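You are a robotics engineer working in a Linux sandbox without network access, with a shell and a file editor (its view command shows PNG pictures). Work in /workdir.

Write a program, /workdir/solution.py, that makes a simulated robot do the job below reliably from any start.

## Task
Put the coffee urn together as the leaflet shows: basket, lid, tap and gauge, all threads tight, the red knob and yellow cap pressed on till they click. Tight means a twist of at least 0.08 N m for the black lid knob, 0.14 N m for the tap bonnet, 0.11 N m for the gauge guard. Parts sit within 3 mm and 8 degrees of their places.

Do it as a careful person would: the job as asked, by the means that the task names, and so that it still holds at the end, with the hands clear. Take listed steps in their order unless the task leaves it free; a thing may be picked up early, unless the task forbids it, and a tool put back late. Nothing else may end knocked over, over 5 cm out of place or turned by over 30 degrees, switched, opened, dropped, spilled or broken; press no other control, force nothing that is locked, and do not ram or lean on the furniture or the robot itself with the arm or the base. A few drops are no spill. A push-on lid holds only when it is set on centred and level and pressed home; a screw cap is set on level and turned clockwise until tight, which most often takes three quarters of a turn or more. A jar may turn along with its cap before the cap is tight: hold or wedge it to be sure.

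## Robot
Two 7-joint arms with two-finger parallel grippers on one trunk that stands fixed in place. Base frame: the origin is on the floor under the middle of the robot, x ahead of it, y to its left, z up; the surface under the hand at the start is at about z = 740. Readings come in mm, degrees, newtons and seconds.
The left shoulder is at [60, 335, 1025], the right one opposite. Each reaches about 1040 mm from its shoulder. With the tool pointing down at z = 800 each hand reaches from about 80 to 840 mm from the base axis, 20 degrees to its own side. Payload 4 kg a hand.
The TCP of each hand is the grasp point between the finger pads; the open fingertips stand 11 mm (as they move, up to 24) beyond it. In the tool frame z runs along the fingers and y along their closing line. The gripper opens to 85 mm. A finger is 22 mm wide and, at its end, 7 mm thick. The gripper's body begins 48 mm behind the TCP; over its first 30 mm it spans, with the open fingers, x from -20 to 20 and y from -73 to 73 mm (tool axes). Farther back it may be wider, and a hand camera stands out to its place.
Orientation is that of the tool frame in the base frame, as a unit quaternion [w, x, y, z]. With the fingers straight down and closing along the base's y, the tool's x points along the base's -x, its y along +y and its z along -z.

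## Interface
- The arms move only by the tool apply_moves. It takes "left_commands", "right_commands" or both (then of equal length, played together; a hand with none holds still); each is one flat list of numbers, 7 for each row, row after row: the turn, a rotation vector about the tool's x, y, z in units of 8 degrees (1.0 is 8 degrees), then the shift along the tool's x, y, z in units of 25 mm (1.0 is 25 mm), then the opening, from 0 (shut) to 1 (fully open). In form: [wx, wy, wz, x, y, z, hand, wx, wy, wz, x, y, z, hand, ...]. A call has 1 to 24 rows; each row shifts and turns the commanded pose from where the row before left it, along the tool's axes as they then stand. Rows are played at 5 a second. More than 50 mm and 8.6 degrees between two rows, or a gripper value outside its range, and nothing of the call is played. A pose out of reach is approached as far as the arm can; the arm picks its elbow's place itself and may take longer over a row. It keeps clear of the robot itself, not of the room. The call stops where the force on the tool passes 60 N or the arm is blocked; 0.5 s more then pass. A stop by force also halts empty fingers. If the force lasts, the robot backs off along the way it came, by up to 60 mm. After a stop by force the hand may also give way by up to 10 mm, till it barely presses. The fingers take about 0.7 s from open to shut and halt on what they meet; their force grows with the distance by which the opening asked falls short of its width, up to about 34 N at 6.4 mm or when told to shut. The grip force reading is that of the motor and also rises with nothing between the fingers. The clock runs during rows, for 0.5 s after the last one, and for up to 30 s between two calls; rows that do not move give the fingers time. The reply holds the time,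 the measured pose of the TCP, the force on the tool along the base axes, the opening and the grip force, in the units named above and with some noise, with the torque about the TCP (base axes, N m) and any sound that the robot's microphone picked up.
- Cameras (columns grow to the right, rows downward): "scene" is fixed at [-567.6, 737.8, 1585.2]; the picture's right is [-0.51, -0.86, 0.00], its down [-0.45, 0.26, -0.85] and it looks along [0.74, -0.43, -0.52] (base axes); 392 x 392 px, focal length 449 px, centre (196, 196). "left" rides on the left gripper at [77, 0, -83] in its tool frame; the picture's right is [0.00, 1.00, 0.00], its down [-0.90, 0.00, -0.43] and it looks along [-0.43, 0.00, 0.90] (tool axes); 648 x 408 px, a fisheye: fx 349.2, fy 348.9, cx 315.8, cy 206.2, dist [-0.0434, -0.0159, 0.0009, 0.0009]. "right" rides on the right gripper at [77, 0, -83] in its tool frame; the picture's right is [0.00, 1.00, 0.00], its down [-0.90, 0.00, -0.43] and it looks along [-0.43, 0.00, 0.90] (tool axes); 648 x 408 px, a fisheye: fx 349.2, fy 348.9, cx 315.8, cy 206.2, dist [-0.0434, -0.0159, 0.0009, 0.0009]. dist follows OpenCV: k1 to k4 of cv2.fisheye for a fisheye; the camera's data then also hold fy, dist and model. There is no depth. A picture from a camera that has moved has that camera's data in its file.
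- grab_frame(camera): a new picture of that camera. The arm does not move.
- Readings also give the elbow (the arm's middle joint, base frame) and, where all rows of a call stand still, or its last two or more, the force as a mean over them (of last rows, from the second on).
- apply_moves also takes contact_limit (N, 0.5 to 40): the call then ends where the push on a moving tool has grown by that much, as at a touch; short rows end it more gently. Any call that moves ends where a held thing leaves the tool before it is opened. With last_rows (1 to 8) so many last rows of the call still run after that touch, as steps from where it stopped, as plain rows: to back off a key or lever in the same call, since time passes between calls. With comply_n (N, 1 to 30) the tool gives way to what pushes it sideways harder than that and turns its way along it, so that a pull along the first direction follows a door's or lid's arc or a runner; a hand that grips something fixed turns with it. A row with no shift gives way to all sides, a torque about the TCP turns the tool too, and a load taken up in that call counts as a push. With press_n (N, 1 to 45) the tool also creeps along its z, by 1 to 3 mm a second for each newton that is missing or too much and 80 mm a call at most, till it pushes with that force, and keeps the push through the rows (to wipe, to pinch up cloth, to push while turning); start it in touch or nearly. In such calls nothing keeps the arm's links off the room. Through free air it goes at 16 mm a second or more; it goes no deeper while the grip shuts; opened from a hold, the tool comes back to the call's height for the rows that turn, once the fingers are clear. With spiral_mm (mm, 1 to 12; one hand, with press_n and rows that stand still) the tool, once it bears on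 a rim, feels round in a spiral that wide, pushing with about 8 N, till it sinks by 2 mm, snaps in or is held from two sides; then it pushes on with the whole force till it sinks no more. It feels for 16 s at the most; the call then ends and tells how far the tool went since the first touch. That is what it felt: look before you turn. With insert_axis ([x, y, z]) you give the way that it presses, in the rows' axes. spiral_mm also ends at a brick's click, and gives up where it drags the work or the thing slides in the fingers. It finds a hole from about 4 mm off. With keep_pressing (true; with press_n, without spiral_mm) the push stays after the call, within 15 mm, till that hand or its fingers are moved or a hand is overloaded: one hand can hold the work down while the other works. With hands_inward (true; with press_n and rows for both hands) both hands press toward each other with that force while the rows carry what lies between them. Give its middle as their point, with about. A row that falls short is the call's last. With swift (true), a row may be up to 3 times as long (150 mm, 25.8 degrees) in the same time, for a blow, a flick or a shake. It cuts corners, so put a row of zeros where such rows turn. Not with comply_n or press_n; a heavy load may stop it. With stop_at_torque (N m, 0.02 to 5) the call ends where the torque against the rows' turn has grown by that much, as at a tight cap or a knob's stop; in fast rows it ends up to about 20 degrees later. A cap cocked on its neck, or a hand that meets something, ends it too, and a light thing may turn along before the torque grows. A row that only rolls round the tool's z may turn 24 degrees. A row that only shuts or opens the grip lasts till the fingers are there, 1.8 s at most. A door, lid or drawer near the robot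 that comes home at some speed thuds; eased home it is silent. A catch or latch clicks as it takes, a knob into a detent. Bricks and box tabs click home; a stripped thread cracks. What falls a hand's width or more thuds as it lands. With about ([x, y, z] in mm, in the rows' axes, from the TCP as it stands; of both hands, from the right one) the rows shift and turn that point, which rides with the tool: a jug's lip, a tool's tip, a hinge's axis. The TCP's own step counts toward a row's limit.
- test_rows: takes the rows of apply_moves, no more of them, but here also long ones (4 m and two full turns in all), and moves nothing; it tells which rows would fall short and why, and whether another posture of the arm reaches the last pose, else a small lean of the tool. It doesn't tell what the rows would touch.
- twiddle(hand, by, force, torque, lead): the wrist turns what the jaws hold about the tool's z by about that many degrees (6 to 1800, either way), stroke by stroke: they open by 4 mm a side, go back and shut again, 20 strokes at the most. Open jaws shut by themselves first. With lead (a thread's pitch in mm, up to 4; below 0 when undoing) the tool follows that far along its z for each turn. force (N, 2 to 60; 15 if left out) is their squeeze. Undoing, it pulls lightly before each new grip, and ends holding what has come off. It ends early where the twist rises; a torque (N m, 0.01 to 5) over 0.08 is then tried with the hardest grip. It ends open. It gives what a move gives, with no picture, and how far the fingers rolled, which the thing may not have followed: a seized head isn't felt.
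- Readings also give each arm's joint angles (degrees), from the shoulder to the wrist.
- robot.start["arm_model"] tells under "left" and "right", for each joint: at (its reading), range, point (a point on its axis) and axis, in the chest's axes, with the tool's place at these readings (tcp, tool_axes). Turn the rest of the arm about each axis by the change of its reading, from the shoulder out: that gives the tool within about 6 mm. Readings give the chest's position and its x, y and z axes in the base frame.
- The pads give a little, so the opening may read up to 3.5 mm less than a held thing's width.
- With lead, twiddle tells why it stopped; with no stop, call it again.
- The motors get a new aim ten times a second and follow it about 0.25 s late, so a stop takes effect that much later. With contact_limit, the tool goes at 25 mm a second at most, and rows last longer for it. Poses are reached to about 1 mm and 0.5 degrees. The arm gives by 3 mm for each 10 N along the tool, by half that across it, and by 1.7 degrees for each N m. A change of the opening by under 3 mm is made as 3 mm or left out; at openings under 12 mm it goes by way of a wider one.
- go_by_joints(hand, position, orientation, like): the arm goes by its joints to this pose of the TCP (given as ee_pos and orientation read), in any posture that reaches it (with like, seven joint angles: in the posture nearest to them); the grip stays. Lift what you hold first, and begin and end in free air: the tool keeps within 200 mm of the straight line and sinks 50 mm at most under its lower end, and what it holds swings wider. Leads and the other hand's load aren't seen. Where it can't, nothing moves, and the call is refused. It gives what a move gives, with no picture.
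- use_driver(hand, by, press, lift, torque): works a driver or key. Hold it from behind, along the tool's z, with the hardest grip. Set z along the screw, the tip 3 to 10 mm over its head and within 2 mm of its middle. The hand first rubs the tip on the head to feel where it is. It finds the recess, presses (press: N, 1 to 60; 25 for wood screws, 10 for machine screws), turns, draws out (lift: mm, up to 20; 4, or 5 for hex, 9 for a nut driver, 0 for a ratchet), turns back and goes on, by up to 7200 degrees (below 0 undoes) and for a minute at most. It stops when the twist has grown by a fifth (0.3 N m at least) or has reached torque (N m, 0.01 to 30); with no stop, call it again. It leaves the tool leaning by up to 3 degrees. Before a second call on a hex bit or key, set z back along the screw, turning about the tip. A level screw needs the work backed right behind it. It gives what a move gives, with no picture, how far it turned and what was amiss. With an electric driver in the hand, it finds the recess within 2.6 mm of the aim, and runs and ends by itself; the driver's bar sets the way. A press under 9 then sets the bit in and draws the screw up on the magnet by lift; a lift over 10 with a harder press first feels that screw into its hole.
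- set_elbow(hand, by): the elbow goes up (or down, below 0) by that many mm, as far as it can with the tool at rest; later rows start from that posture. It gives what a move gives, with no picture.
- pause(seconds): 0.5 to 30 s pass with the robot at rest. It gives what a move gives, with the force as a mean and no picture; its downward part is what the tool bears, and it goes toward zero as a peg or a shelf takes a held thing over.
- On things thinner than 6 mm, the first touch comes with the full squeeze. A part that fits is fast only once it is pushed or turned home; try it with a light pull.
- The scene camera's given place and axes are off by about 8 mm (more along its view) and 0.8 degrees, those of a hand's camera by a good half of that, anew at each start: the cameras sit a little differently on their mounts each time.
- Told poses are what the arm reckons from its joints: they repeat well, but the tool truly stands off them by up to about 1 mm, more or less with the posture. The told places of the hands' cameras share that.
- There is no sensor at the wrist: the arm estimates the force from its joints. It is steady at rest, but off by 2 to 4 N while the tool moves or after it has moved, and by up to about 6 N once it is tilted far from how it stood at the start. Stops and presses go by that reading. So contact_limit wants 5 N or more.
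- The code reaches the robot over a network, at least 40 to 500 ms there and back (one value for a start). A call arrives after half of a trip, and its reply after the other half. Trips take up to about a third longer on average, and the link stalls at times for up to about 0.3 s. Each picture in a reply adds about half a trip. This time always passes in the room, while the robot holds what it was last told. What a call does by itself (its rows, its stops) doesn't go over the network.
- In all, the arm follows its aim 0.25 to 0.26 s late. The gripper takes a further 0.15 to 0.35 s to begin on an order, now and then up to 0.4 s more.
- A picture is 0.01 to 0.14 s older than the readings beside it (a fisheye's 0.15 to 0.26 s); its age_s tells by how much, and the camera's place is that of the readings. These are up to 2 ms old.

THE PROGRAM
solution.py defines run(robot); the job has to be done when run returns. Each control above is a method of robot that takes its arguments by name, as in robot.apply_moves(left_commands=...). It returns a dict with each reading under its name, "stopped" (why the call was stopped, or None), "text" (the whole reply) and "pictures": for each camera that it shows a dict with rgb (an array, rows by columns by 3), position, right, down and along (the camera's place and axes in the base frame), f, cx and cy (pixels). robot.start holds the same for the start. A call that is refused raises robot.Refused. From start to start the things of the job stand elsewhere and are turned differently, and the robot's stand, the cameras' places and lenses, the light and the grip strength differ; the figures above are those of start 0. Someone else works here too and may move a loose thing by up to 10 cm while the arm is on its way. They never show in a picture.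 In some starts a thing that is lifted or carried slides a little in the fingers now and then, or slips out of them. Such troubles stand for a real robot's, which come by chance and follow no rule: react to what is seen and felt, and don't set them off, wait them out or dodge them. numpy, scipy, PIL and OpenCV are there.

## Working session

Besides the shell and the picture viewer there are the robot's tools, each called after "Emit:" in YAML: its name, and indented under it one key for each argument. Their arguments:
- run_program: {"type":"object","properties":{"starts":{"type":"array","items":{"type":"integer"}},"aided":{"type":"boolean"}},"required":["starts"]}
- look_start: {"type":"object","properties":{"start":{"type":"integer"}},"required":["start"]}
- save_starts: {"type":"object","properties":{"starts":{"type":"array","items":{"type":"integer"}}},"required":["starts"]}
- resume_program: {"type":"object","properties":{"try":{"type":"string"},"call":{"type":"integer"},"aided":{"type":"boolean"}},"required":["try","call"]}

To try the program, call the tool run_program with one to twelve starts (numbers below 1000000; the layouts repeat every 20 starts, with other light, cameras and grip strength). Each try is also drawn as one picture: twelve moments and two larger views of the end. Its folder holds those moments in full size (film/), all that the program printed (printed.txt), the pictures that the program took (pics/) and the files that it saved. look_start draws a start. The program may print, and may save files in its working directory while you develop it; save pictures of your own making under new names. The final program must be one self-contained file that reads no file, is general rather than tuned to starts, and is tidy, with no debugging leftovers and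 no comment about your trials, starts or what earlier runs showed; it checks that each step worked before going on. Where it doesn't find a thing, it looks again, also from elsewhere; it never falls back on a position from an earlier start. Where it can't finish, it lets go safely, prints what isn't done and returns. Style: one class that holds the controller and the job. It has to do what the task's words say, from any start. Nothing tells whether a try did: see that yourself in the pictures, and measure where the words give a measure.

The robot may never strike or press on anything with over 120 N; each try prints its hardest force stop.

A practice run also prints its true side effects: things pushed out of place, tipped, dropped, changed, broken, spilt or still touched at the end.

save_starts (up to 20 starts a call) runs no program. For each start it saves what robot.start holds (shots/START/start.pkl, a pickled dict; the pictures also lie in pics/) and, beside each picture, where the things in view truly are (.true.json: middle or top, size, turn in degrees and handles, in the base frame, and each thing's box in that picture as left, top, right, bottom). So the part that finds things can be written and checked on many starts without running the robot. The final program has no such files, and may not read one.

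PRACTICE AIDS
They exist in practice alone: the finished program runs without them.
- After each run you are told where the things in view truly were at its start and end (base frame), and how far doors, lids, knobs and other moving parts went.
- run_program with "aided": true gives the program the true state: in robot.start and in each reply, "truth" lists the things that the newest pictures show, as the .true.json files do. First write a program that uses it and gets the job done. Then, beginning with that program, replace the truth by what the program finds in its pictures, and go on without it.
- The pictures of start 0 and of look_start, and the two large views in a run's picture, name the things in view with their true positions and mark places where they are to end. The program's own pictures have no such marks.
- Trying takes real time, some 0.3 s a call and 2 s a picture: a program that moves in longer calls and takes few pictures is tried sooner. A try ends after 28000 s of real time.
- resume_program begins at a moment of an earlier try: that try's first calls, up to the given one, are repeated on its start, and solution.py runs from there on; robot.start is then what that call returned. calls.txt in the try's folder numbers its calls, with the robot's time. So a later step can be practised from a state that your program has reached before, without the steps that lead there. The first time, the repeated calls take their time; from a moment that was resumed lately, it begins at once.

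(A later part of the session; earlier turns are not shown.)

View /workdir/tmp/a.png

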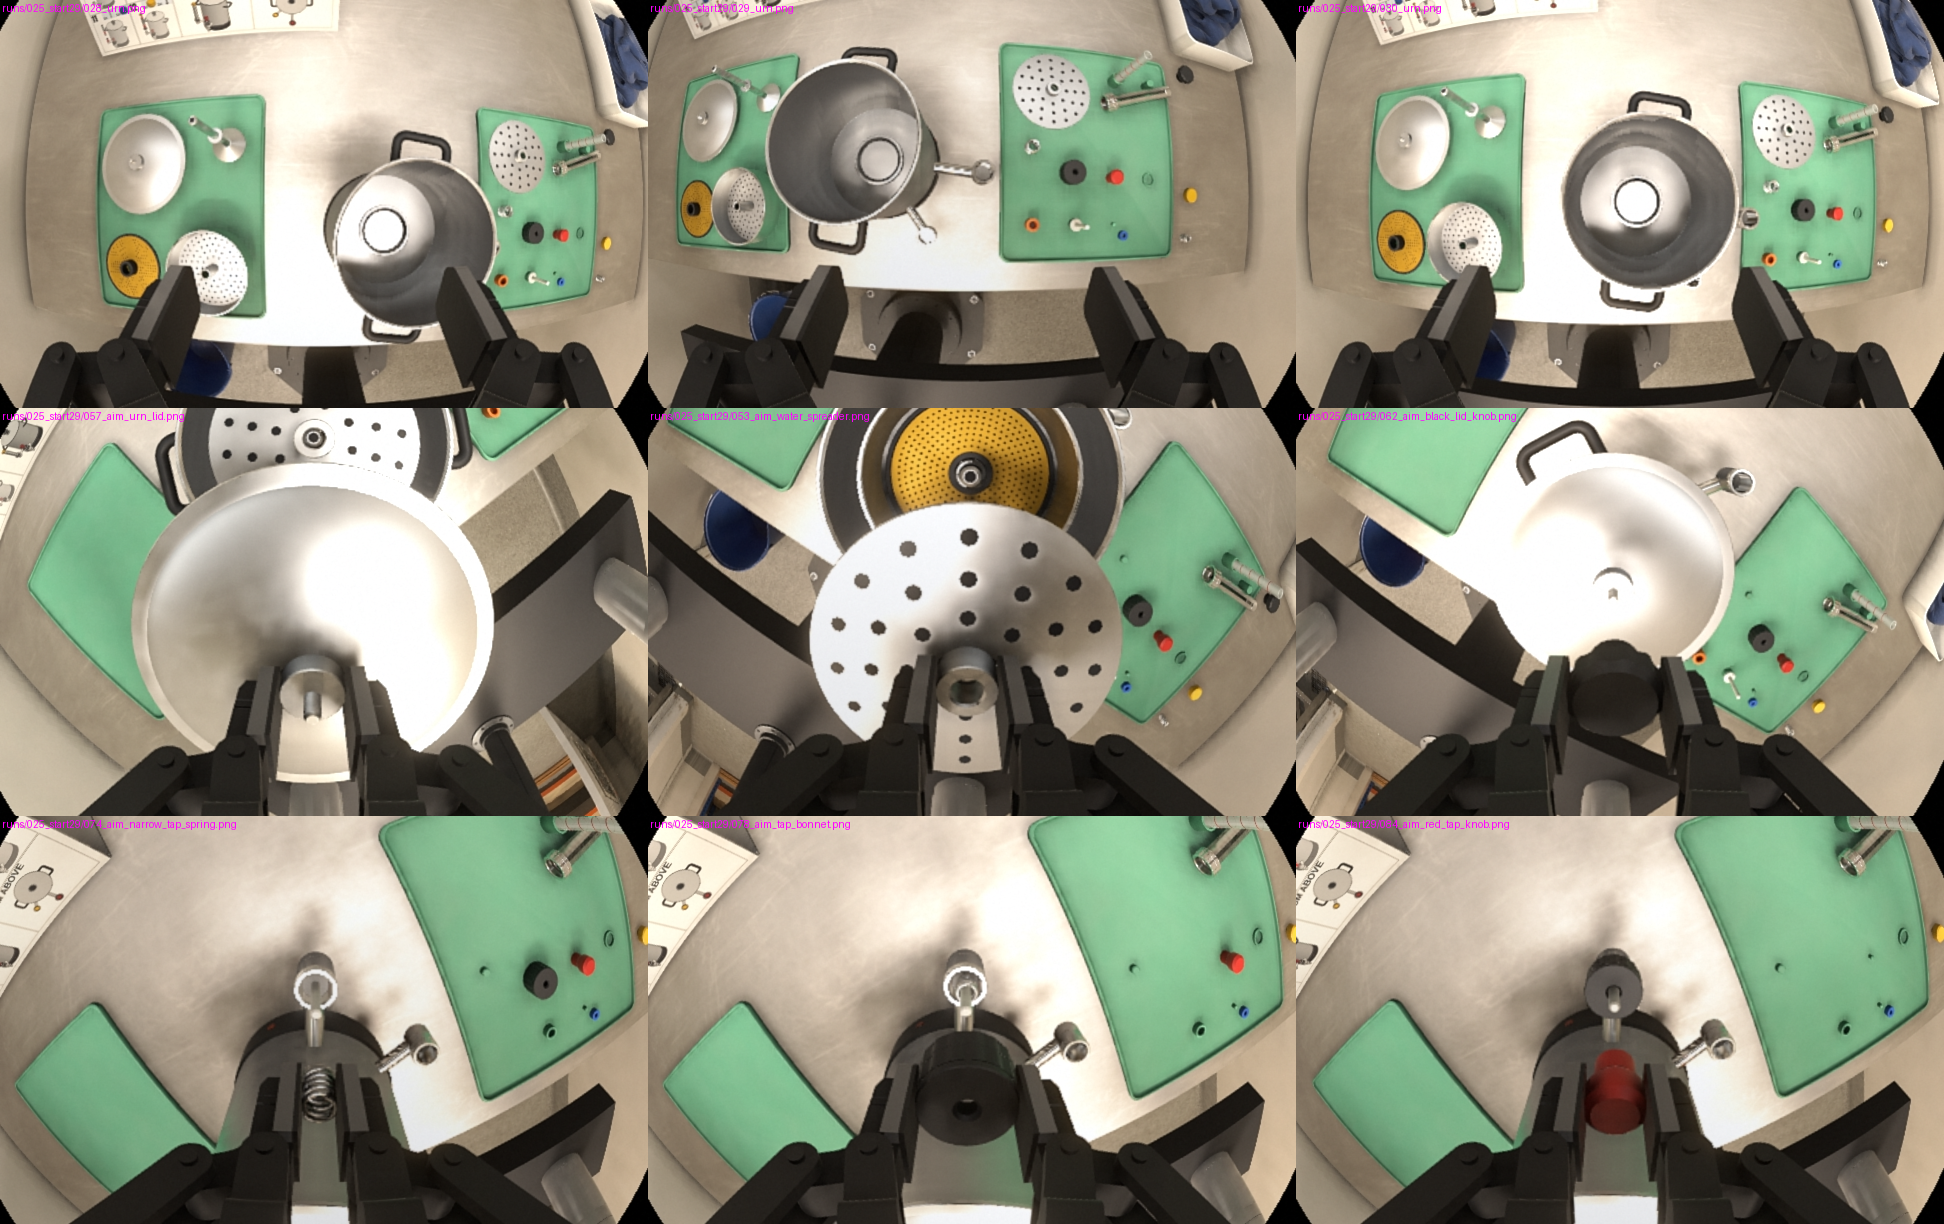

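```bash
cd /workdir && ls && wc -l src/*.py dev/*.py && cat b.sh r.sh
```

```text
__pycache__
b.sh
dev
mk.sh
mont.py
pics
r.sh
runs
shots
sol.py
solution.py
src
start0
tab.py
tmp
    90 src/p0_head.py
   127 src/p1_parts.py
   356 src/p2_vision.py
   204 src/p3_arm.py
   113 src/p4_find.py
   365 src/p5_job.py
     1 dev/_res.py
    37 dev/ba.py
    14 dev/d1.py
    10 dev/e1.py
    10 dev/e10.py
    19 dev/e11.py
    15 dev/e12.py
    19 dev/e13.py
    17 dev/e14.py
    40 dev/e2.py
    36 dev/e3.py
    30 dev/e4.py
    31 dev/e5.py
    17 dev/e6.py
    23 dev/e7.py
     9 dev/e8.py
    29 dev/e9.py
    37 dev/geo.py
    26 dev/hook.py
    58 dev/job.py
    19 dev/lay.py
    63 dev/lib.py
    58 dev/mech.py
    43 dev/off.py
    23 dev/pads.py
     5 dev/t1.py
    10 dev/t2.py
    14 dev/t3.py
    19 dev/t4.py
     8 dev/t5.py
    17 dev/t6.py
    17 dev/top.py
    70 dev/vis.py
  2099 total
#!/bin/bash
cd /workdir; cat src/p*.py > sol.py
if [ -n "$1" ]; then f=""; for d in "$@"; do f="$f dev/$d.py"; done; cat sol.py dev/hook.py $f > solution.py; else cp sol.py solution.py; fi
python3 -m py_compile solution.py
#!/bin/bash
# r.sh [RUN STEPNO] [extra drivers]: build the dev job, optionally resuming from a checkpoint
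cd /workdir
if [ -n "$2" ]; then d=$(ls -d runs/$1* | head -1); f=$d/ck_$(printf %02d $2).ck; echo "import json; RESUME=json.loads('''$(cat $f)''')" > dev/_res.py; echo "resume try=$(basename $d) call=$(python3 -c "import json;print(json.load(open('$f'))['call'])")"; shift 2; else echo "RESUME=None" > dev/_res.py; fi
./b.sh _res job "$@"
```

```bash
cd /workdir && cat src/p0_head.py src/p1_parts.py src/p2_vision.py
```

```text
"""Assembles the coffee urn as its leaflet shows.

Lengths are in mm, angles in degrees, forces in N. A heading is the direction, in the base frame, in
which a tool's x axis (the side of its camera) points.
"""
from dataclasses import dataclass
from types import SimpleNamespace

import cv2
import numpy as np
from scipy.optimize import least_squares, minimize
from scipy.spatial.transform import Rotation

HANDS = ("left", "right")
UP = np.array([0.0, 0.0, 1.0])
TABLE = 740.0
TRAY = 745.0

SHOULDER = {"left": np.array([60.0, 335.0, 1025.0]), "right": np.array([60.0, -335.0, 1025.0])}
UPPER_ARM, FOREARM, WRIST = 420.8, 314.4, 309.5
SIDE = {"left": 1.0, "right": -1.0}
REACH = 720.0
FULL_OPENING = 85.0
CRUISE = 890.0

CAMERA_PLACE = np.array([76.8, 0.0, -82.5])
CAMERA_AXES = np.array([[0.0, -0.90259, -0.43051], [1.0, 0.0, 0.0], [0.0, -0.43051, 0.90259]])


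class Setback(Exception):
    """Something did not go as planned; the step may be tried again."""


class Unfinished(Exception):
    """The job cannot go on."""


def vec(*values):
    return np.array(values, float)


def unit(v):
    return v / (np.linalg.norm(v, axis=-1, keepdims=True) + 1e-12)


def toward(angle):
    return vec(np.cos(np.radians(angle)), np.sin(np.radians(angle)), 0.0)


def bearing(v):
    return float(np.degrees(np.arctan2(v[1], v[0])))


def wrap(angle, period=360.0):
    return (angle + period / 2) % period - period / 2


def at_height(point, z):
    return vec(point[0], point[1], z)


def apart(a, b):
    return float(np.hypot(a[0] - b[0], a[1] - b[1]))


def turned(rotvec):
    return Rotation.from_rotvec(rotvec, degrees=True).as_matrix()


def rotvec_of(matrix):
    return Rotation.from_matrix(matrix).as_rotvec(degrees=True)


def swing(a, b):
    """The shortest rotation that takes direction a to direction b, as a rotation vector."""
    axis = np.cross(a, b)
    return unit(axis) * np.degrees(np.arctan2(np.linalg.norm(axis), np.dot(a, b)))


def facing(heading, pitch=0.0):
    """Tool axes with the fingers down, pitched away from the camera's side."""
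    x = toward(heading)
    return np.column_stack([x, np.cross(-UP, x), -UP]) @ turned([0.0, -pitch, 0.0])


def fingertip(opening):
    """How far the fingertips stand beyond the TCP."""
    return float(np.sqrt(57.5 ** 2 - (opening / 2 - 5.7) ** 2) - 33.4)


# -------------------------------------------------------------------- the parts

SECTION_SCALE = 4
HUES = {"red": (3, 8), "orange": (24, 8), "amber": (36, 12), "yellow": (45, 8), "blue": (220, 18)}


def circle(count):
    angle = np.linspace(0, 2 * np.pi, count, endpoint=False)
    return np.column_stack([np.cos(angle), np.sin(angle), 0 * angle])


@dataclass(eq=False)
class Shape:
    """A turned shape. Its profile is (radius, height) pairs up the outside, over the top and down the
    inside; rings are the indices of those that show as edges."""
    name: str
    colour: str
    profile: list
    rings: tuple
    shown_from: float = -1.0

    def __post_init__(self):
        self.profile = profile = np.array(self.profile, float)
        self.radius, self.height = profile.max(0)
        self.spacing = self.radius / 12 + 0.6
        section = np.zeros((int(self.height * SECTION_SCALE) + 2, int(self.radius * SECTION_SCALE) + 2), np.uint8)
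        cv2.fillPoly(section, [np.round(profile * SECTION_SCALE).astype(np.int32)], 1)
        self.section = cv2.erode(section, np.ones((3, 3), np.uint8)) > 0
        rings = [(circle(int(2 * np.pi * r / self.spacing) + 4), r, z) for r, z in profile[list(self.rings)]]
        self.ring_points = np.concatenate([c * r + UP * z for c, r, z in rings])
        self.ring_tangents = np.concatenate([np.cross(UP, c) for c, _, _ in rings])
        bands = [a + (b - a) * t for a, b in zip(profile, profile[1:]) for t in (0.3, 0.7)]
        self.skin = np.concatenate([circle(int(5 + 9 * r / self.radius)) * r + UP * z for r, z in bands])

    def lying(self):
        """The slope of the axis and the height of the middle when the shape lies on its side."""
        slopes = np.radians(np.arange(-40, 40, 0.5))
        heights = (np.outer(np.cos(slopes), self.profile[:, 0])
                   - np.outer(np.sin(slopes), self.profile[:, 1] - self.height / 2)).max(1)
        return slopes[heights.argmin()], heights.min()

    def slices(self, foot, axis):
        """The middles and radii of some cuts across the shape."""
        outside = self.profile[:self.profile[:, 1].argmax() + 1]
        cuts = [a + (b - a) * t for a, b in zip(outside, outside[1:])
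                for t in np.linspace(1, 0, int(abs(b[1] - a[1]) / 15) + 1, endpoint=False)]
        return [(foot + axis * z, r) for r, z in [outside[0], *cuts]]


PUMP = Shape("pump tube", "steel", [(0, 0), (25, 0), (25, 2), (5, 15), (5, 76), (10, 76), (10, 79), (5, 79), (5, 165),
                                    (3.3, 165), (3.3, 150), (0, 150)], (2, 6, 8, 9))
WIDE_SPRING = Shape("wide basket spring", "steel", [(7.7, 0), (9.5, 0), (9.5, 21.5), (7.7, 21.5), (7.7, 0)], (1, 2, 3))
BASKET = Shape("coffee basket", "steel", [(6, 0), (58, 0), (58, 46), (60, 46), (60, 48), (57, 48), (57, 3), (8, 3),
                                          (8, 46), (6, 46)], (1, 4, 5, 6, 8, 9))
FILTER = Shape("mesh filter", "mirror", [(10, 0), (54, 0), (54, 3), (50, 3), (13, 3), (13, 22), (10, 22)], (1, 2, 3, 4, 5, 6))
SPREADER = Shape("water spreader", "steel", [(6, 0), (61, 0), (61, 2.5), (11, 2.5), (11, 16), (6, 16)], (2, 3, 4, 5))
LID = Shape("urn lid", "steel", [(0, 0), (70, 0), (70, 9), (78, 9), (78, 11.5), (70, 13), (12, 22), (12, 31), (3, 31),
                                 (3, 43), (0, 43)], (4, 6, 7, 9))
KNOB = Shape("black lid knob", "black", [(0, 0), (10, 0), (10, 12), (17, 16), (17, 25), (14, 28), (0, 28)], (1, 3, 4))
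CUP = Shape("seat cup", "orange", [(0, 0), (9.2, 0), (9.2, 18), (5.3, 18), (5.3, 6), (0, 6)], (1, 2, 3))
STEM = Shape("tap stem", "white", [(0, 0), (5, 0), (5, 12), (9, 12), (9, 15), (3, 15), (3, 62), (0, 62)], (3, 4, 6), 11)
NARROW_SPRING = Shape("narrow tap spring", "steel", [(5.2, 0), (6.8, 0), (6.8, 19.5), (5.2, 19.5), (5.2, 0)], (1, 2, 3))
BONNET = Shape("tap bonnet", "black", [(14, 0), (17.5, 0), (17.5, 23), (4.5, 23), (4.5, 18), (14, 18)], (1, 2, 3))
RED_KNOB = Shape("red tap knob", "red", [(0, 0), (7, 0), (7, 14), (11, 19), (11, 28), (8.5, 31), (0, 31)], (1, 3, 4))
SEAL = Shape("gauge seal", "blue", [(3.2, 0), (7.2, 0), (7.2, 9), (3.2, 9)], (1, 2, 3))
GLASS = Shape("gauge tube", "steel", [(5, 0), (7, 0), (7, 124), (5, 124)], (1, 2, 3), 14)
GUARD = Shape("gauge guard", "mirror", [(11, 0), (15, 0), (15, 12), (10, 12), (10, 131), (8, 131), (8, 9), (11, 9)], (1, 2, 4, 5))
CAP = Shape("gauge cap", "yellow", [(0, 0), (12.5, 0), (12.5, 16), (10.5, 19), (0, 19)], (1, 2))
TAP = Shape("tap", "mirror", [(0, 0), (13.5, 0), (13.5, 45), (11.5, 45), (10, 43.5), (10, 13), (0, 13)], (1, 2, 3, 4))
SOCKET = Shape("gauge socket", "mirror", [(0, 0), (11.5, 0), (11.5, 30), (9.3, 30), (8, 28.7), (8, 13), (0, 13)], (1, 2, 3, 4))
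URN = Shape("coffee urn body", "mirror", [(0, 0), (78, 0), (78, 30), (74, 30), (74, 212), (75.5, 212), (75.5, 215), (72.5, 215),
                                          (72.5, 50), (0, 50)], (1, 6, 7))

# Where the urn's fixtures stand: distance from its axis, angle from the tap's side, height of the foot.
SITES = {URN: (0.0, 0.0, TABLE), TAP: (133.0, 0.0, 799.0), SOCKET: (116.0, -47.0, 799.0)}

# The parts of each hand, those that are easiest to tell apart first.
PARTS = {"left": [FILTER, LID, BASKET, PUMP],
         "right": [SPREADER, CUP, RED_KNOB, CAP, SEAL, BONNET, KNOB, STEM, WIDE_SPRING, GLASS, GUARD, NARROW_SPRING]}
OFTEN_LYING = (GUARD, NARROW_SPRING)


@dataclass(eq=False)
class Step:
    """How one part is fitted. Heights are those of feet in the base frame, unless said otherwise."""
    part: Shape
    hand: str
    width: float            # where it is gripped
    tips: float             # height of the fingertips over its foot
    site: Shape             # the fixture that it belongs to
    guide: Shape            # what it goes into or over
    release: float          # where it is let go
    seat: float             # where it ends
    squeeze: float = 85.0   # by how much the opening asked falls short of the width
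    pitch: float = 0.0
    finish: str = ""


STEPS = [
    Step(PUMP, "left", 10, 115, URN, URN, 786, 786),
    Step(WIDE_SPRING, "right", 19, 8, URN, PUMP, 894, 865, squeeze=3),
    Step(BASKET, "left", 16, 23, URN, PUMP, 887, 887),
    Step(FILTER, "left", 26, 8, URN, BASKET, 890, 890),
    Step(SPREADER, "right", 22, 5, URN, PUMP, 935, 935),
    Step(LID, "left", 24, 24, URN, URN, 946, 946),
    Step(KNOB, "right", 34, 12, URN, LID, 980, 977, finish="screw"),
    Step(CUP, "right", 18, 11, TAP, TAP, 833, 812, squeeze=5),
    Step(STEM, "right", 6, 40, TAP, TAP, 818, 818),
    Step(NARROW_SPRING, "right", 13.5, 9, TAP, STEM, 835, 833, squeeze=3.5),
    Step(BONNET, "right", 36, 8, TAP, STEM, 841, 835.5, finish="screw"),
    Step(RED_KNOB, "right", 22, 13, TAP, STEM, 869, 867.5, finish="click"),
    Step(SEAL, "right", 14.5, 4.5, SOCKET, SOCKET, 826.5, 812, squeeze=5.5, pitch=10),
    Step(GLASS, "right", 14, 95, SOCKET, SOCKET, 821, 821, squeeze=6),
    Step(GUARD, "right", 20.5, 115, SOCKET, GLASS, 827, 821.5, finish="screw"),
    Step(CAP, "right", 25, 7, SOCKET, GUARD, 948, 946, finish="click"),
]
SEATS = {step.part: step.seat for step in STEPS} | {fixture: site[2] for fixture, site in SITES.items()}

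# The urn is worked on at this distance ahead, with its tap on this side: both arms reach all of it there.
WORK_DISTANCE = 497.0
WORK_SIDE = -30.0

THREAD_TURN = 1080.0
TIPPING = -55.0  # the pitch at which a part is taken that is to be tipped by a quarter turn
ALL_ROUND = np.arange(-180.0, 180.0, 15.0)


# -------------------------------------------------------------------- cameras

def view_of(picture, place, opening, mount):
    """A hand camera's picture with the tool's pose and the maps that the searches read."""
    u, _, vt = np.linalg.svd(np.column_stack([picture[key] for key in ("right", "down", "along")]))
    axes = u @ vt @ CAMERA_AXES.T
    view = SimpleNamespace(
        place=(place + np.array(picture["position"]) - axes @ CAMERA_PLACE) / 2, axes=axes, opening=opening,
        focal=vec(picture["f"], picture["fy"]), middle=vec(picture["cx"], picture["cy"]) - 0.5,
        bend=np.array(picture["dist"]), maps={},
        image=cv2.GaussianBlur(np.asarray(picture["rgb"], np.float32), (0, 0), 0.7))
    mount_camera(view, mount)
    view.free = ~hand_mask(view)
    return view


def mount_camera(view, mount):
    """Places a view's camera; mount is its shift and turn, in the tool's axes, from where it is told."""
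    view.eye = view.place + view.axes @ (CAMERA_PLACE + mount[:3])
    view.lens = view.axes @ turned(mount[3:]) @ CAMERA_AXES


def fisheye(view, angle):
    return angle * np.polyval([*view.bend[::-1], 1.0], angle * angle)


def project(view, points):
    q = (points - view.eye) @ view.lens
    off = np.hypot(q[..., 0], q[..., 1]) + 1e-9
    angle = np.minimum(np.arctan2(off, q[..., 2]), 1.4)
    return q[..., :2] * (fisheye(view, angle) / off)[..., None] * view.focal + view.middle


def sight(view, pixels):
    m = (np.asarray(pixels, float) - view.middle) / view.focal
    off = np.linalg.norm(m, axis=-1, keepdims=True) + 1e-9
    angle = off.copy()
    for _ in range(8):
        angle *= off / fisheye(view, angle)
    return np.concatenate([m * np.sin(angle) / off, np.cos(angle)], -1) @ view.lens.T


def on_level(view, pixels, z):
    rays = sight(view, pixels)
    return view.eye + rays * (z - view.eye[2]) / np.minimum(rays[..., 2:], -0.05)


def at_pixels(image, pixels):
    """An image's values at pixels, zero outside it."""
    u, v = np.round(pixels).astype(int).T
    within = (u >= 0) & (v >= 0) & (u < image.shape[1]) & (v < image.shape[0])
    values = image[np.where(within, v, 0), np.where(within, u, 0)]
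    return values * within.reshape(-1, *[1] * (image.ndim - 2))


def fill_hull(mask, pixels):
    hull = cv2.convexHull(np.round(np.clip(pixels, -2000, 2000) * 8).astype(np.int32))
    cv2.fillConvexPoly(mask, hull, 1, shift=3)


def hand_mask(view):
    """The pixels that show the fingers, or lie beyond the lens."""
    mask = np.zeros(view.image.shape[:2], np.uint8)
    tip, gap = fingertip(view.opening), view.opening / 2
    links = [(10, [(gap, tip), (gap + 8, tip), (gap + 15, tip - 10), (gap, tip - 38), (gap + 17, tip - 38)]),
             (14, [(gap + 2, tip - 36), (gap + 17, tip - 33), (gap + 2, tip - 55), (gap + 32, tip - 44),
                   (gap + 34, tip - 58)]),
             (20, [(gap + 2, tip - 46), (gap + 15, tip - 44), (6, -70), (20, -80)]),
             (14, [(gap + 22, tip - 47), (gap + 33, tip - 47), (72, -75), (30, -80)])]
    for half, section in links:
        corners = np.array([(x, y, z) for x in (-half, half) for y, z in section])
        corners = (corners[:, None] + corners[None]).reshape(-1, 3) / 2
        for side in (-1, 1):
            fill_hull(mask, project(view, view.place + (corners * [1, side, 1]) @ view.axes.T))
    rows, columns = np.indices(mask.shape)
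    mask[np.hypot(columns - view.middle[0], rows - view.middle[1]) > 0.95 * view.focal[0]] = 1
    mask[[0, -1]] = mask[:, [0, -1]] = 1
    return cv2.dilate(mask, np.ones((5, 5), np.uint8)) > 0


def edge_map(view, blur):
    """For each pixel, the doubled angle of the edge through it, as a complex number of size 1 at clear edges."""
    if "edges" not in view.maps:
        image = np.sqrt(view.image + 8)
        gx, gy = (cv2.Sobel(image, cv2.CV_32F, dx, 1 - dx, scale=1 / 8) for dx in (1, 0))
        strength = (gx * gx + gy * gy).sum(2)
        floor = 0.02 + 4 * np.median(strength[view.free])
        edges = np.dstack([(gx * gx - gy * gy).sum(2), 2 * (gx * gy).sum(2)]) / (strength + floor)[..., None]
        view.maps["edges"] = edges * view.free[..., None]
    if blur not in view.maps:
        view.maps[blur] = cv2.GaussianBlur(view.maps["edges"], (0, 0), blur)
    return view.maps[blur]


def ramp(values, low, high):
    return np.clip((values - low) / (high - low), 0, 1)


def colour_map(view, colour):
    """How well each pixel fits a colour, from 0 to 1."""
    if colour not in view.maps:
        hue, saturation, value = cv2.split(cv2.cvtColor(view.image / 255, cv2.COLOR_RGB2HSV))
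        green = ramp(abs(wrap(hue - 135)), 65, 45) * ramp(saturation, 0.1, 0.22)
        if colour in HUES:
            middle, spread = HUES[colour]
            fit = ramp(abs(wrap(hue - middle)), spread + 6, spread) * ramp(saturation, 0.4, 0.6)
        else:
            plain = (1 - green) * ramp(saturation, 0.6, 0.4)
            fit = {"green": green, "black": ramp(value, 0.4, 0.26), "white": plain * ramp(value, 0.35, 0.55),
                   "steel": 0.5 + 0.5 * plain * ramp(value, 0.1, 0.25), "mirror": np.ones_like(hue)}[colour]
        view.maps[colour] = (fit * view.free).astype(np.float32)
    return view.maps[colour]


def sample(image, pixels):
    """An image's values between pixels, zero outside it."""
    return cv2.remap(image, pixels[None].astype(np.float32), None, cv2.INTER_LINEAR)[0]


# -------------------------------------------------------------------- turned shapes in a picture

FAINT, CLEAR = 0.2, 0.33
SLIDES = np.eye(6)[:2]
SHIFTS = np.diag([1.0, 1.0, 2.0, 0.0, 0.0, 0.0])[:3]


def frame_about(axis, toward_eye):
    """Axes with z along a shape's axis and x toward the eye."""
    across = toward_eye - (toward_eye @ axis) * axis + vec(1e-6, 2e-6, 3e-6)
    x = unit(across - (across @ axis) * axis)
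    return np.column_stack([x, np.cross(axis, x), axis])


def unhidden(shape, points, eye):
    """Which points the shape itself leaves in sight; all is in the shape's own axes."""
    steps = np.geomspace(0.8, 2 * shape.radius + shape.height, 40)[:, None, None]
    path = points + steps * unit(eye - points)
    cells = np.stack([np.hypot(path[..., 0], path[..., 1]), path[..., 2]], -1) * SECTION_SCALE
    covered = at_pixels(shape.section, cells.reshape(-1, 2)).reshape(len(steps), -1).any(0)
    return ~covered & (points[:, 2] >= shape.shown_from)


def appearance(shape, foot, axis, eye):
    """What a turned shape shows, as offsets from its foot: edge points, their directions, surface points."""
    frame = frame_about(axis, eye - foot)
    eye = (eye - foot) @ frame
    points, tangents = [shape.ring_points], [shape.ring_tangents]
    for (r0, z0), (r1, z1) in zip(shape.profile, shape.profile[1:]):
        if z1 - z0 > 2.5:
            cosine = (r0 + (eye[2] - z0) * (r1 - r0) / (z1 - z0)) / (eye[0] + 1e-6)
            if abs(cosine) < 0.97:
                count = int((z1 - z0) / shape.spacing * eye[0] / np.linalg.norm(eye)) + 1
                share = (np.arange(count)[:, None] + 0.5) / count
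                for sine in vec(-1, 1) * np.sqrt(1 - cosine ** 2):
                    low, high = vec(r0 * cosine, r0 * sine, z0), vec(r1 * cosine, r1 * sine, z1)
                    points.append(low + share * (high - low))
                    tangents.append(unit(high - low) + 0 * share)
    points, tangents = np.concatenate(points), np.concatenate(tangents)
    shown = unhidden(shape, points, eye)
    return points[shown] @ frame.T, tangents[shown] @ frame.T, shape.skin[unhidden(shape, shape.skin, eye)] @ frame.T


def in_picture(view, points, tangents):
    """Where edge points fall in a picture, and the doubled angles of their edges' normals there."""
    pixels, ahead = project(view, np.stack([points, points + 0.2 * tangents]))
    u, v = unit(ahead - pixels).T
    return pixels, np.column_stack([v * v - u * u, -2 * u * v])


def silhouette(view, shape, foot, axis):
    frame = frame_about(axis, view.eye - foot)
    angle = np.radians(np.arange(0, 360, 10))
    circle = np.outer(np.cos(angle), frame[:, 0]) + np.outer(np.sin(angle), frame[:, 1])
    rings = project(view, foot + shape.profile[:, :1, None] * circle + shape.profile[:, 1:, None] * axis)
    mask = np.zeros(view.free.shape, np.uint8)
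    for low, high in zip(rings, rings[1:]):
        fill_hull(mask, np.concatenate([low, high]))
    return mask > 0


def balanced(fits, normals):
    """The mean fit of edge points, with half the weight on those whose direction fits worst."""
    main = unit(normals.sum(0))
    kinds = np.maximum(normals @ np.array([main, -main, [-main[1], main[0]], [main[1], -main[0]]]).T + 0.1, 0)
    return (fits.mean(-1) + (fits @ (kinds / (kinds.sum(0) + 1e-6))).min(-1)) / 2


def agreement(view, shape, foot, axis, blur=0.7):
    """How well a picture bears a pose out (up to 1), and the share of the shape's edges that it could show."""
    points, tangents, skin = appearance(shape, foot, axis, view.eye)
    pixels, normals = in_picture(view, foot + points, tangents)
    skin = project(view, foot + skin)
    seen, skin_seen = at_pixels(view.free, pixels), at_pixels(view.free, skin)
    if seen.sum() < 8 or not skin_seen.any():
        return 0.0, 0.0
    edges = balanced((sample(edge_map(view, blur), pixels) * normals).sum(1)[seen], normals[seen])
    return float(edges * sample(colour_map(view, shape.colour), skin)[skin_seen].mean()), float(seen.mean())


def refine(views, shape, foot, axis, freedom, blurs=(2.0, 0.7)):
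    """Moves a pose, by the rows of freedom (a shift and a turn about the middle), onto the pictures' edges."""
    freedom = np.array(freedom, float)
    for blur in blurs:
        half = axis * shape.height / 2
        looks = [(view, edge_map(view, blur), *appearance(shape, foot, axis, view.eye)[:2]) for view in views]

        def misfit(amounts):
            change = amounts @ freedom
            turn = turned(change[3:]).T
            total = 0.0
            for view, edges, points, tangents in looks:
                pixels, normals = in_picture(view, foot + half + change[:3] + (points - half) @ turn, tangents @ turn)
                total -= (sample(edges, pixels) * normals).sum() / len(pixels)
            return total

        simplex = np.vstack([np.zeros(len(freedom)), np.eye(len(freedom)) * blur])
        change = minimize(misfit, simplex[0], method="Nelder-Mead",
                          options={"initial_simplex": simplex, "xatol": 0.04 * blur, "fatol": 1.0}).x @ freedom
        axis = turned(change[3:]) @ axis
        foot = foot + half + change[:3] - axis * shape.height / 2
    return foot, axis


def scan(view, shape, level, axes, wanted, count):
    """The likeliest poses of a shape whose middle is on a level, with one of the axes, where wanted(places)."""
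    scale = view.focal[0] / max(view.eye[2] - level, 60.0)
    stride = int(np.clip(round(scale * shape.radius / 9), 1, 4))
    blur = max(0.7 * stride, 1.0)
    edges = edge_map(view, blur).view(np.complex64)[..., 0]
    pad, tile = 400, 54 if len(axes) == 1 else 81
    flat = vec(1, edges.shape[1] + 2 * pad)
    edges, colours = np.pad(edges, pad).ravel(), np.pad(colour_map(view, shape.colour), pad).ravel()
    found = []
    for top, left in np.ndindex(-(-view.free.shape[0] // tile), -(-view.free.shape[1] // tile)):
        grid = np.mgrid[left * tile:(left + 1) * tile:stride, top * tile:(top + 1) * tile:stride].reshape(2, -1).T
        places = on_level(view, grid, level)
        keep = wanted(places) & at_pixels(view.free, grid)
        if not keep.any():
            continue
        grid, places = grid[keep], places[keep]
        middle, cells = places.mean(0), ((grid + pad) @ flat).astype(int)[:, None]
        best = []
        for axis in axes:
            foot = middle - axis * shape.height / 2
            points, tangents, skin = appearance(shape, foot, axis, view.eye)
            pick = np.linspace(0, len(points) - 1, 70).astype(int)
            pixels, normals = in_picture(view, foot + points[pick], tangents[pick])
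            skin = project(view, foot + skin[::len(skin) // 16 + 1])
            at_edge, at_skin = ((np.round(np.clip(p - project(view, middle), 1 - pad, pad - 1)) @ flat).astype(int)
                                for p in (pixels, skin))
            fits = (edges[cells + at_edge] * (normals @ [1, -1j]).astype(np.complex64)).real
            score = balanced(fits, normals) * colours[cells + at_skin].mean(1)
            best.append((score.max(), places[score.argmax()] - axis * shape.height / 2, axis))
        found += sorted(best, key=lambda entry: -entry[0])[:2]
    return [entry[1:] for entry in sorted(found, key=lambda entry: -entry[0])[:count]]


def support(views, shape, foot, axis):
    """How well the pictures together bear a pose out."""
    scores, shares = np.array([agreement(view, shape, foot, axis) for view in views]).T
    return float(scores @ shares ** 2 / max((shares ** 2).sum(), 0.8))


def floor_at(views, place, radius):
    """The height of what a thing stands on: the green tray or the table."""
    around = at_height(place, TRAY) + circle(24) * (radius + 5)
    green = np.concatenate([sample(colour_map(view, "green"), pixels)[at_pixels(view.free, pixels)]
                            for view in views for pixels in [project(view, around)]])
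    return TRAY if green.sum() > 0.3 * len(green) else TABLE


def roughness(view, points):
    """How much edge shows at points: near 0 on a bare floor, 1 where they are not in the picture."""
    if "rough" not in view.maps:
        strength = np.linalg.norm(edge_map(view, 0.7), axis=2)
        view.maps["rough"] = cv2.GaussianBlur(1 - ramp(strength, 0.25, 0.6), (0, 0), 1.5) * view.free
    return 1 - at_pixels(view.maps["rough"], project(view, points.reshape(-1, 3))).reshape(points.shape[:-1])


def freedom_of(axis):
    """The ways in which a thing may be shifted on its floor."""
    if abs(axis[2]) > 0.9:
        return SLIDES
    return [[*(2 * unit(at_height(axis, 0))), 0, 0, 0], [*unit(np.cross(UP, axis)), 0, 0, 0], [0, 0, 0, 0, 0, 1.5]]


def search(views, shape, wanted, toppled, count=3):
    """Poses of a loose part as (support, foot, axis), the best first."""
    attitudes = [([UP], shape.height / 2, 1.0)]
    if toppled:
        slope, height = shape.lying()
        turns = circle(max(int(shape.height / 2), 18))
        attitudes += [(turns * np.cos(slope) + UP * np.sin(slope), height, 0.9), ([-UP], shape.height / 2, 0.85)]
    found = []
    for axes, height, weight in attitudes:
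        for view in views:
            for foot, axis in scan(view, shape, TRAY - 2 + height, axes, wanted, count):
                middle = foot + axis * shape.height / 2
                middle = on_level(view, project(view, middle), floor_at(views, middle, shape.radius) + height)
                showing = [v for v in views if v is view or at_pixels(v.free, project(v, middle[None]))[0]]
                pose = refine(showing, shape, middle - axis * shape.height / 2, axis, freedom_of(axis))
                found.append((weight * support(showing, shape, *pose), *pose))
    best = []
    for entry in sorted(found, key=lambda entry: -entry[0]):
        if all(apart(middle_of(shape, *entry[1:]), middle_of(shape, *other[1:])) > 12 for other in best):
            best.append(entry)
    return best


def middle_of(shape, foot, axis):
    return foot + axis * shape.height / 2


def mount_from(views, mark, foot):
    """How a camera sits on its hand, from views of a flat part that stands near foot, at that height."""
    mount, face = np.zeros(6), UP * mark.profile[2, 1]
    for first in (True, False):
        pixels = []
        for view in views:
            mount_camera(view, mount)
            guesses = first and scan(view, mark, foot[2] + mark.height / 2, [UP], near(foot, 45), 1)
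            seen, _ = refine([view], mark, guesses[0][0] if guesses else foot, UP, SHIFTS, (3.0, 1.5, 0.7))
            pixels.append(project(view, seen + face))

        def misfit(unknowns):
            for view in views:
                mount_camera(view, unknowns[:6])
            point = at_height(unknowns[6:], foot[2]) + face
            return np.concatenate([*(project(view, point) - pixel for view, pixel in zip(views, pixels)),
                                   unknowns[:6] * [0.02, 0.02, 0.02, 0.2, 0.2, 0.2]])

        fit = least_squares(misfit, [*mount, *foot[:2]], loss="soft_l1", f_scale=0.3)
        mount, foot = fit.x[:6], at_height(fit.x[6:], foot[2])
    print('calib', mount, foot, abs(fit.fun[:-6]).round(2))  # DEV
    return mount, np.percentile(abs(fit.fun[:-6]), 75)


def near(place, distance):
    return lambda places: np.hypot(*(places - place)[:, :2].T) < distance


def urn_in(views):
    """The urn's foot and the side of its tap in views from above it, or None."""
    poses = [refine(views, URN, foot, UP, SLIDES, (3.0, 1.5, 0.7)) for view in views
             for foot, _ in scan(view, URN, TABLE + URN.height / 2, [UP], near(view.eye, 250), 2)]
    urn, _ = max(poses, key=lambda pose: support(views, URN, *pose))
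    sides = []
    for side in np.arange(0.0, 360.0, 1.5):
        feet = {fixture: at_height(urn + reach * toward(side + turn), z) for fixture, (reach, turn, z) in SITES.items()}
        sides.append((sum(agreement(view, fixture, feet[fixture], UP, 1.2)[0] for view in views for fixture in (TAP, SOCKET)), side))
    score, side = max(sides)
    rival = max(entry for entry in sides if abs(wrap(entry[1] - side)) > 10)[0]
    print('urn', urn, support(views, URN, urn, UP), side, score, rival)  # DEV
    return (urn, wrap(side)) if support(views, URN, urn, UP) > FAINT and score > 1.3 * rival else None
```

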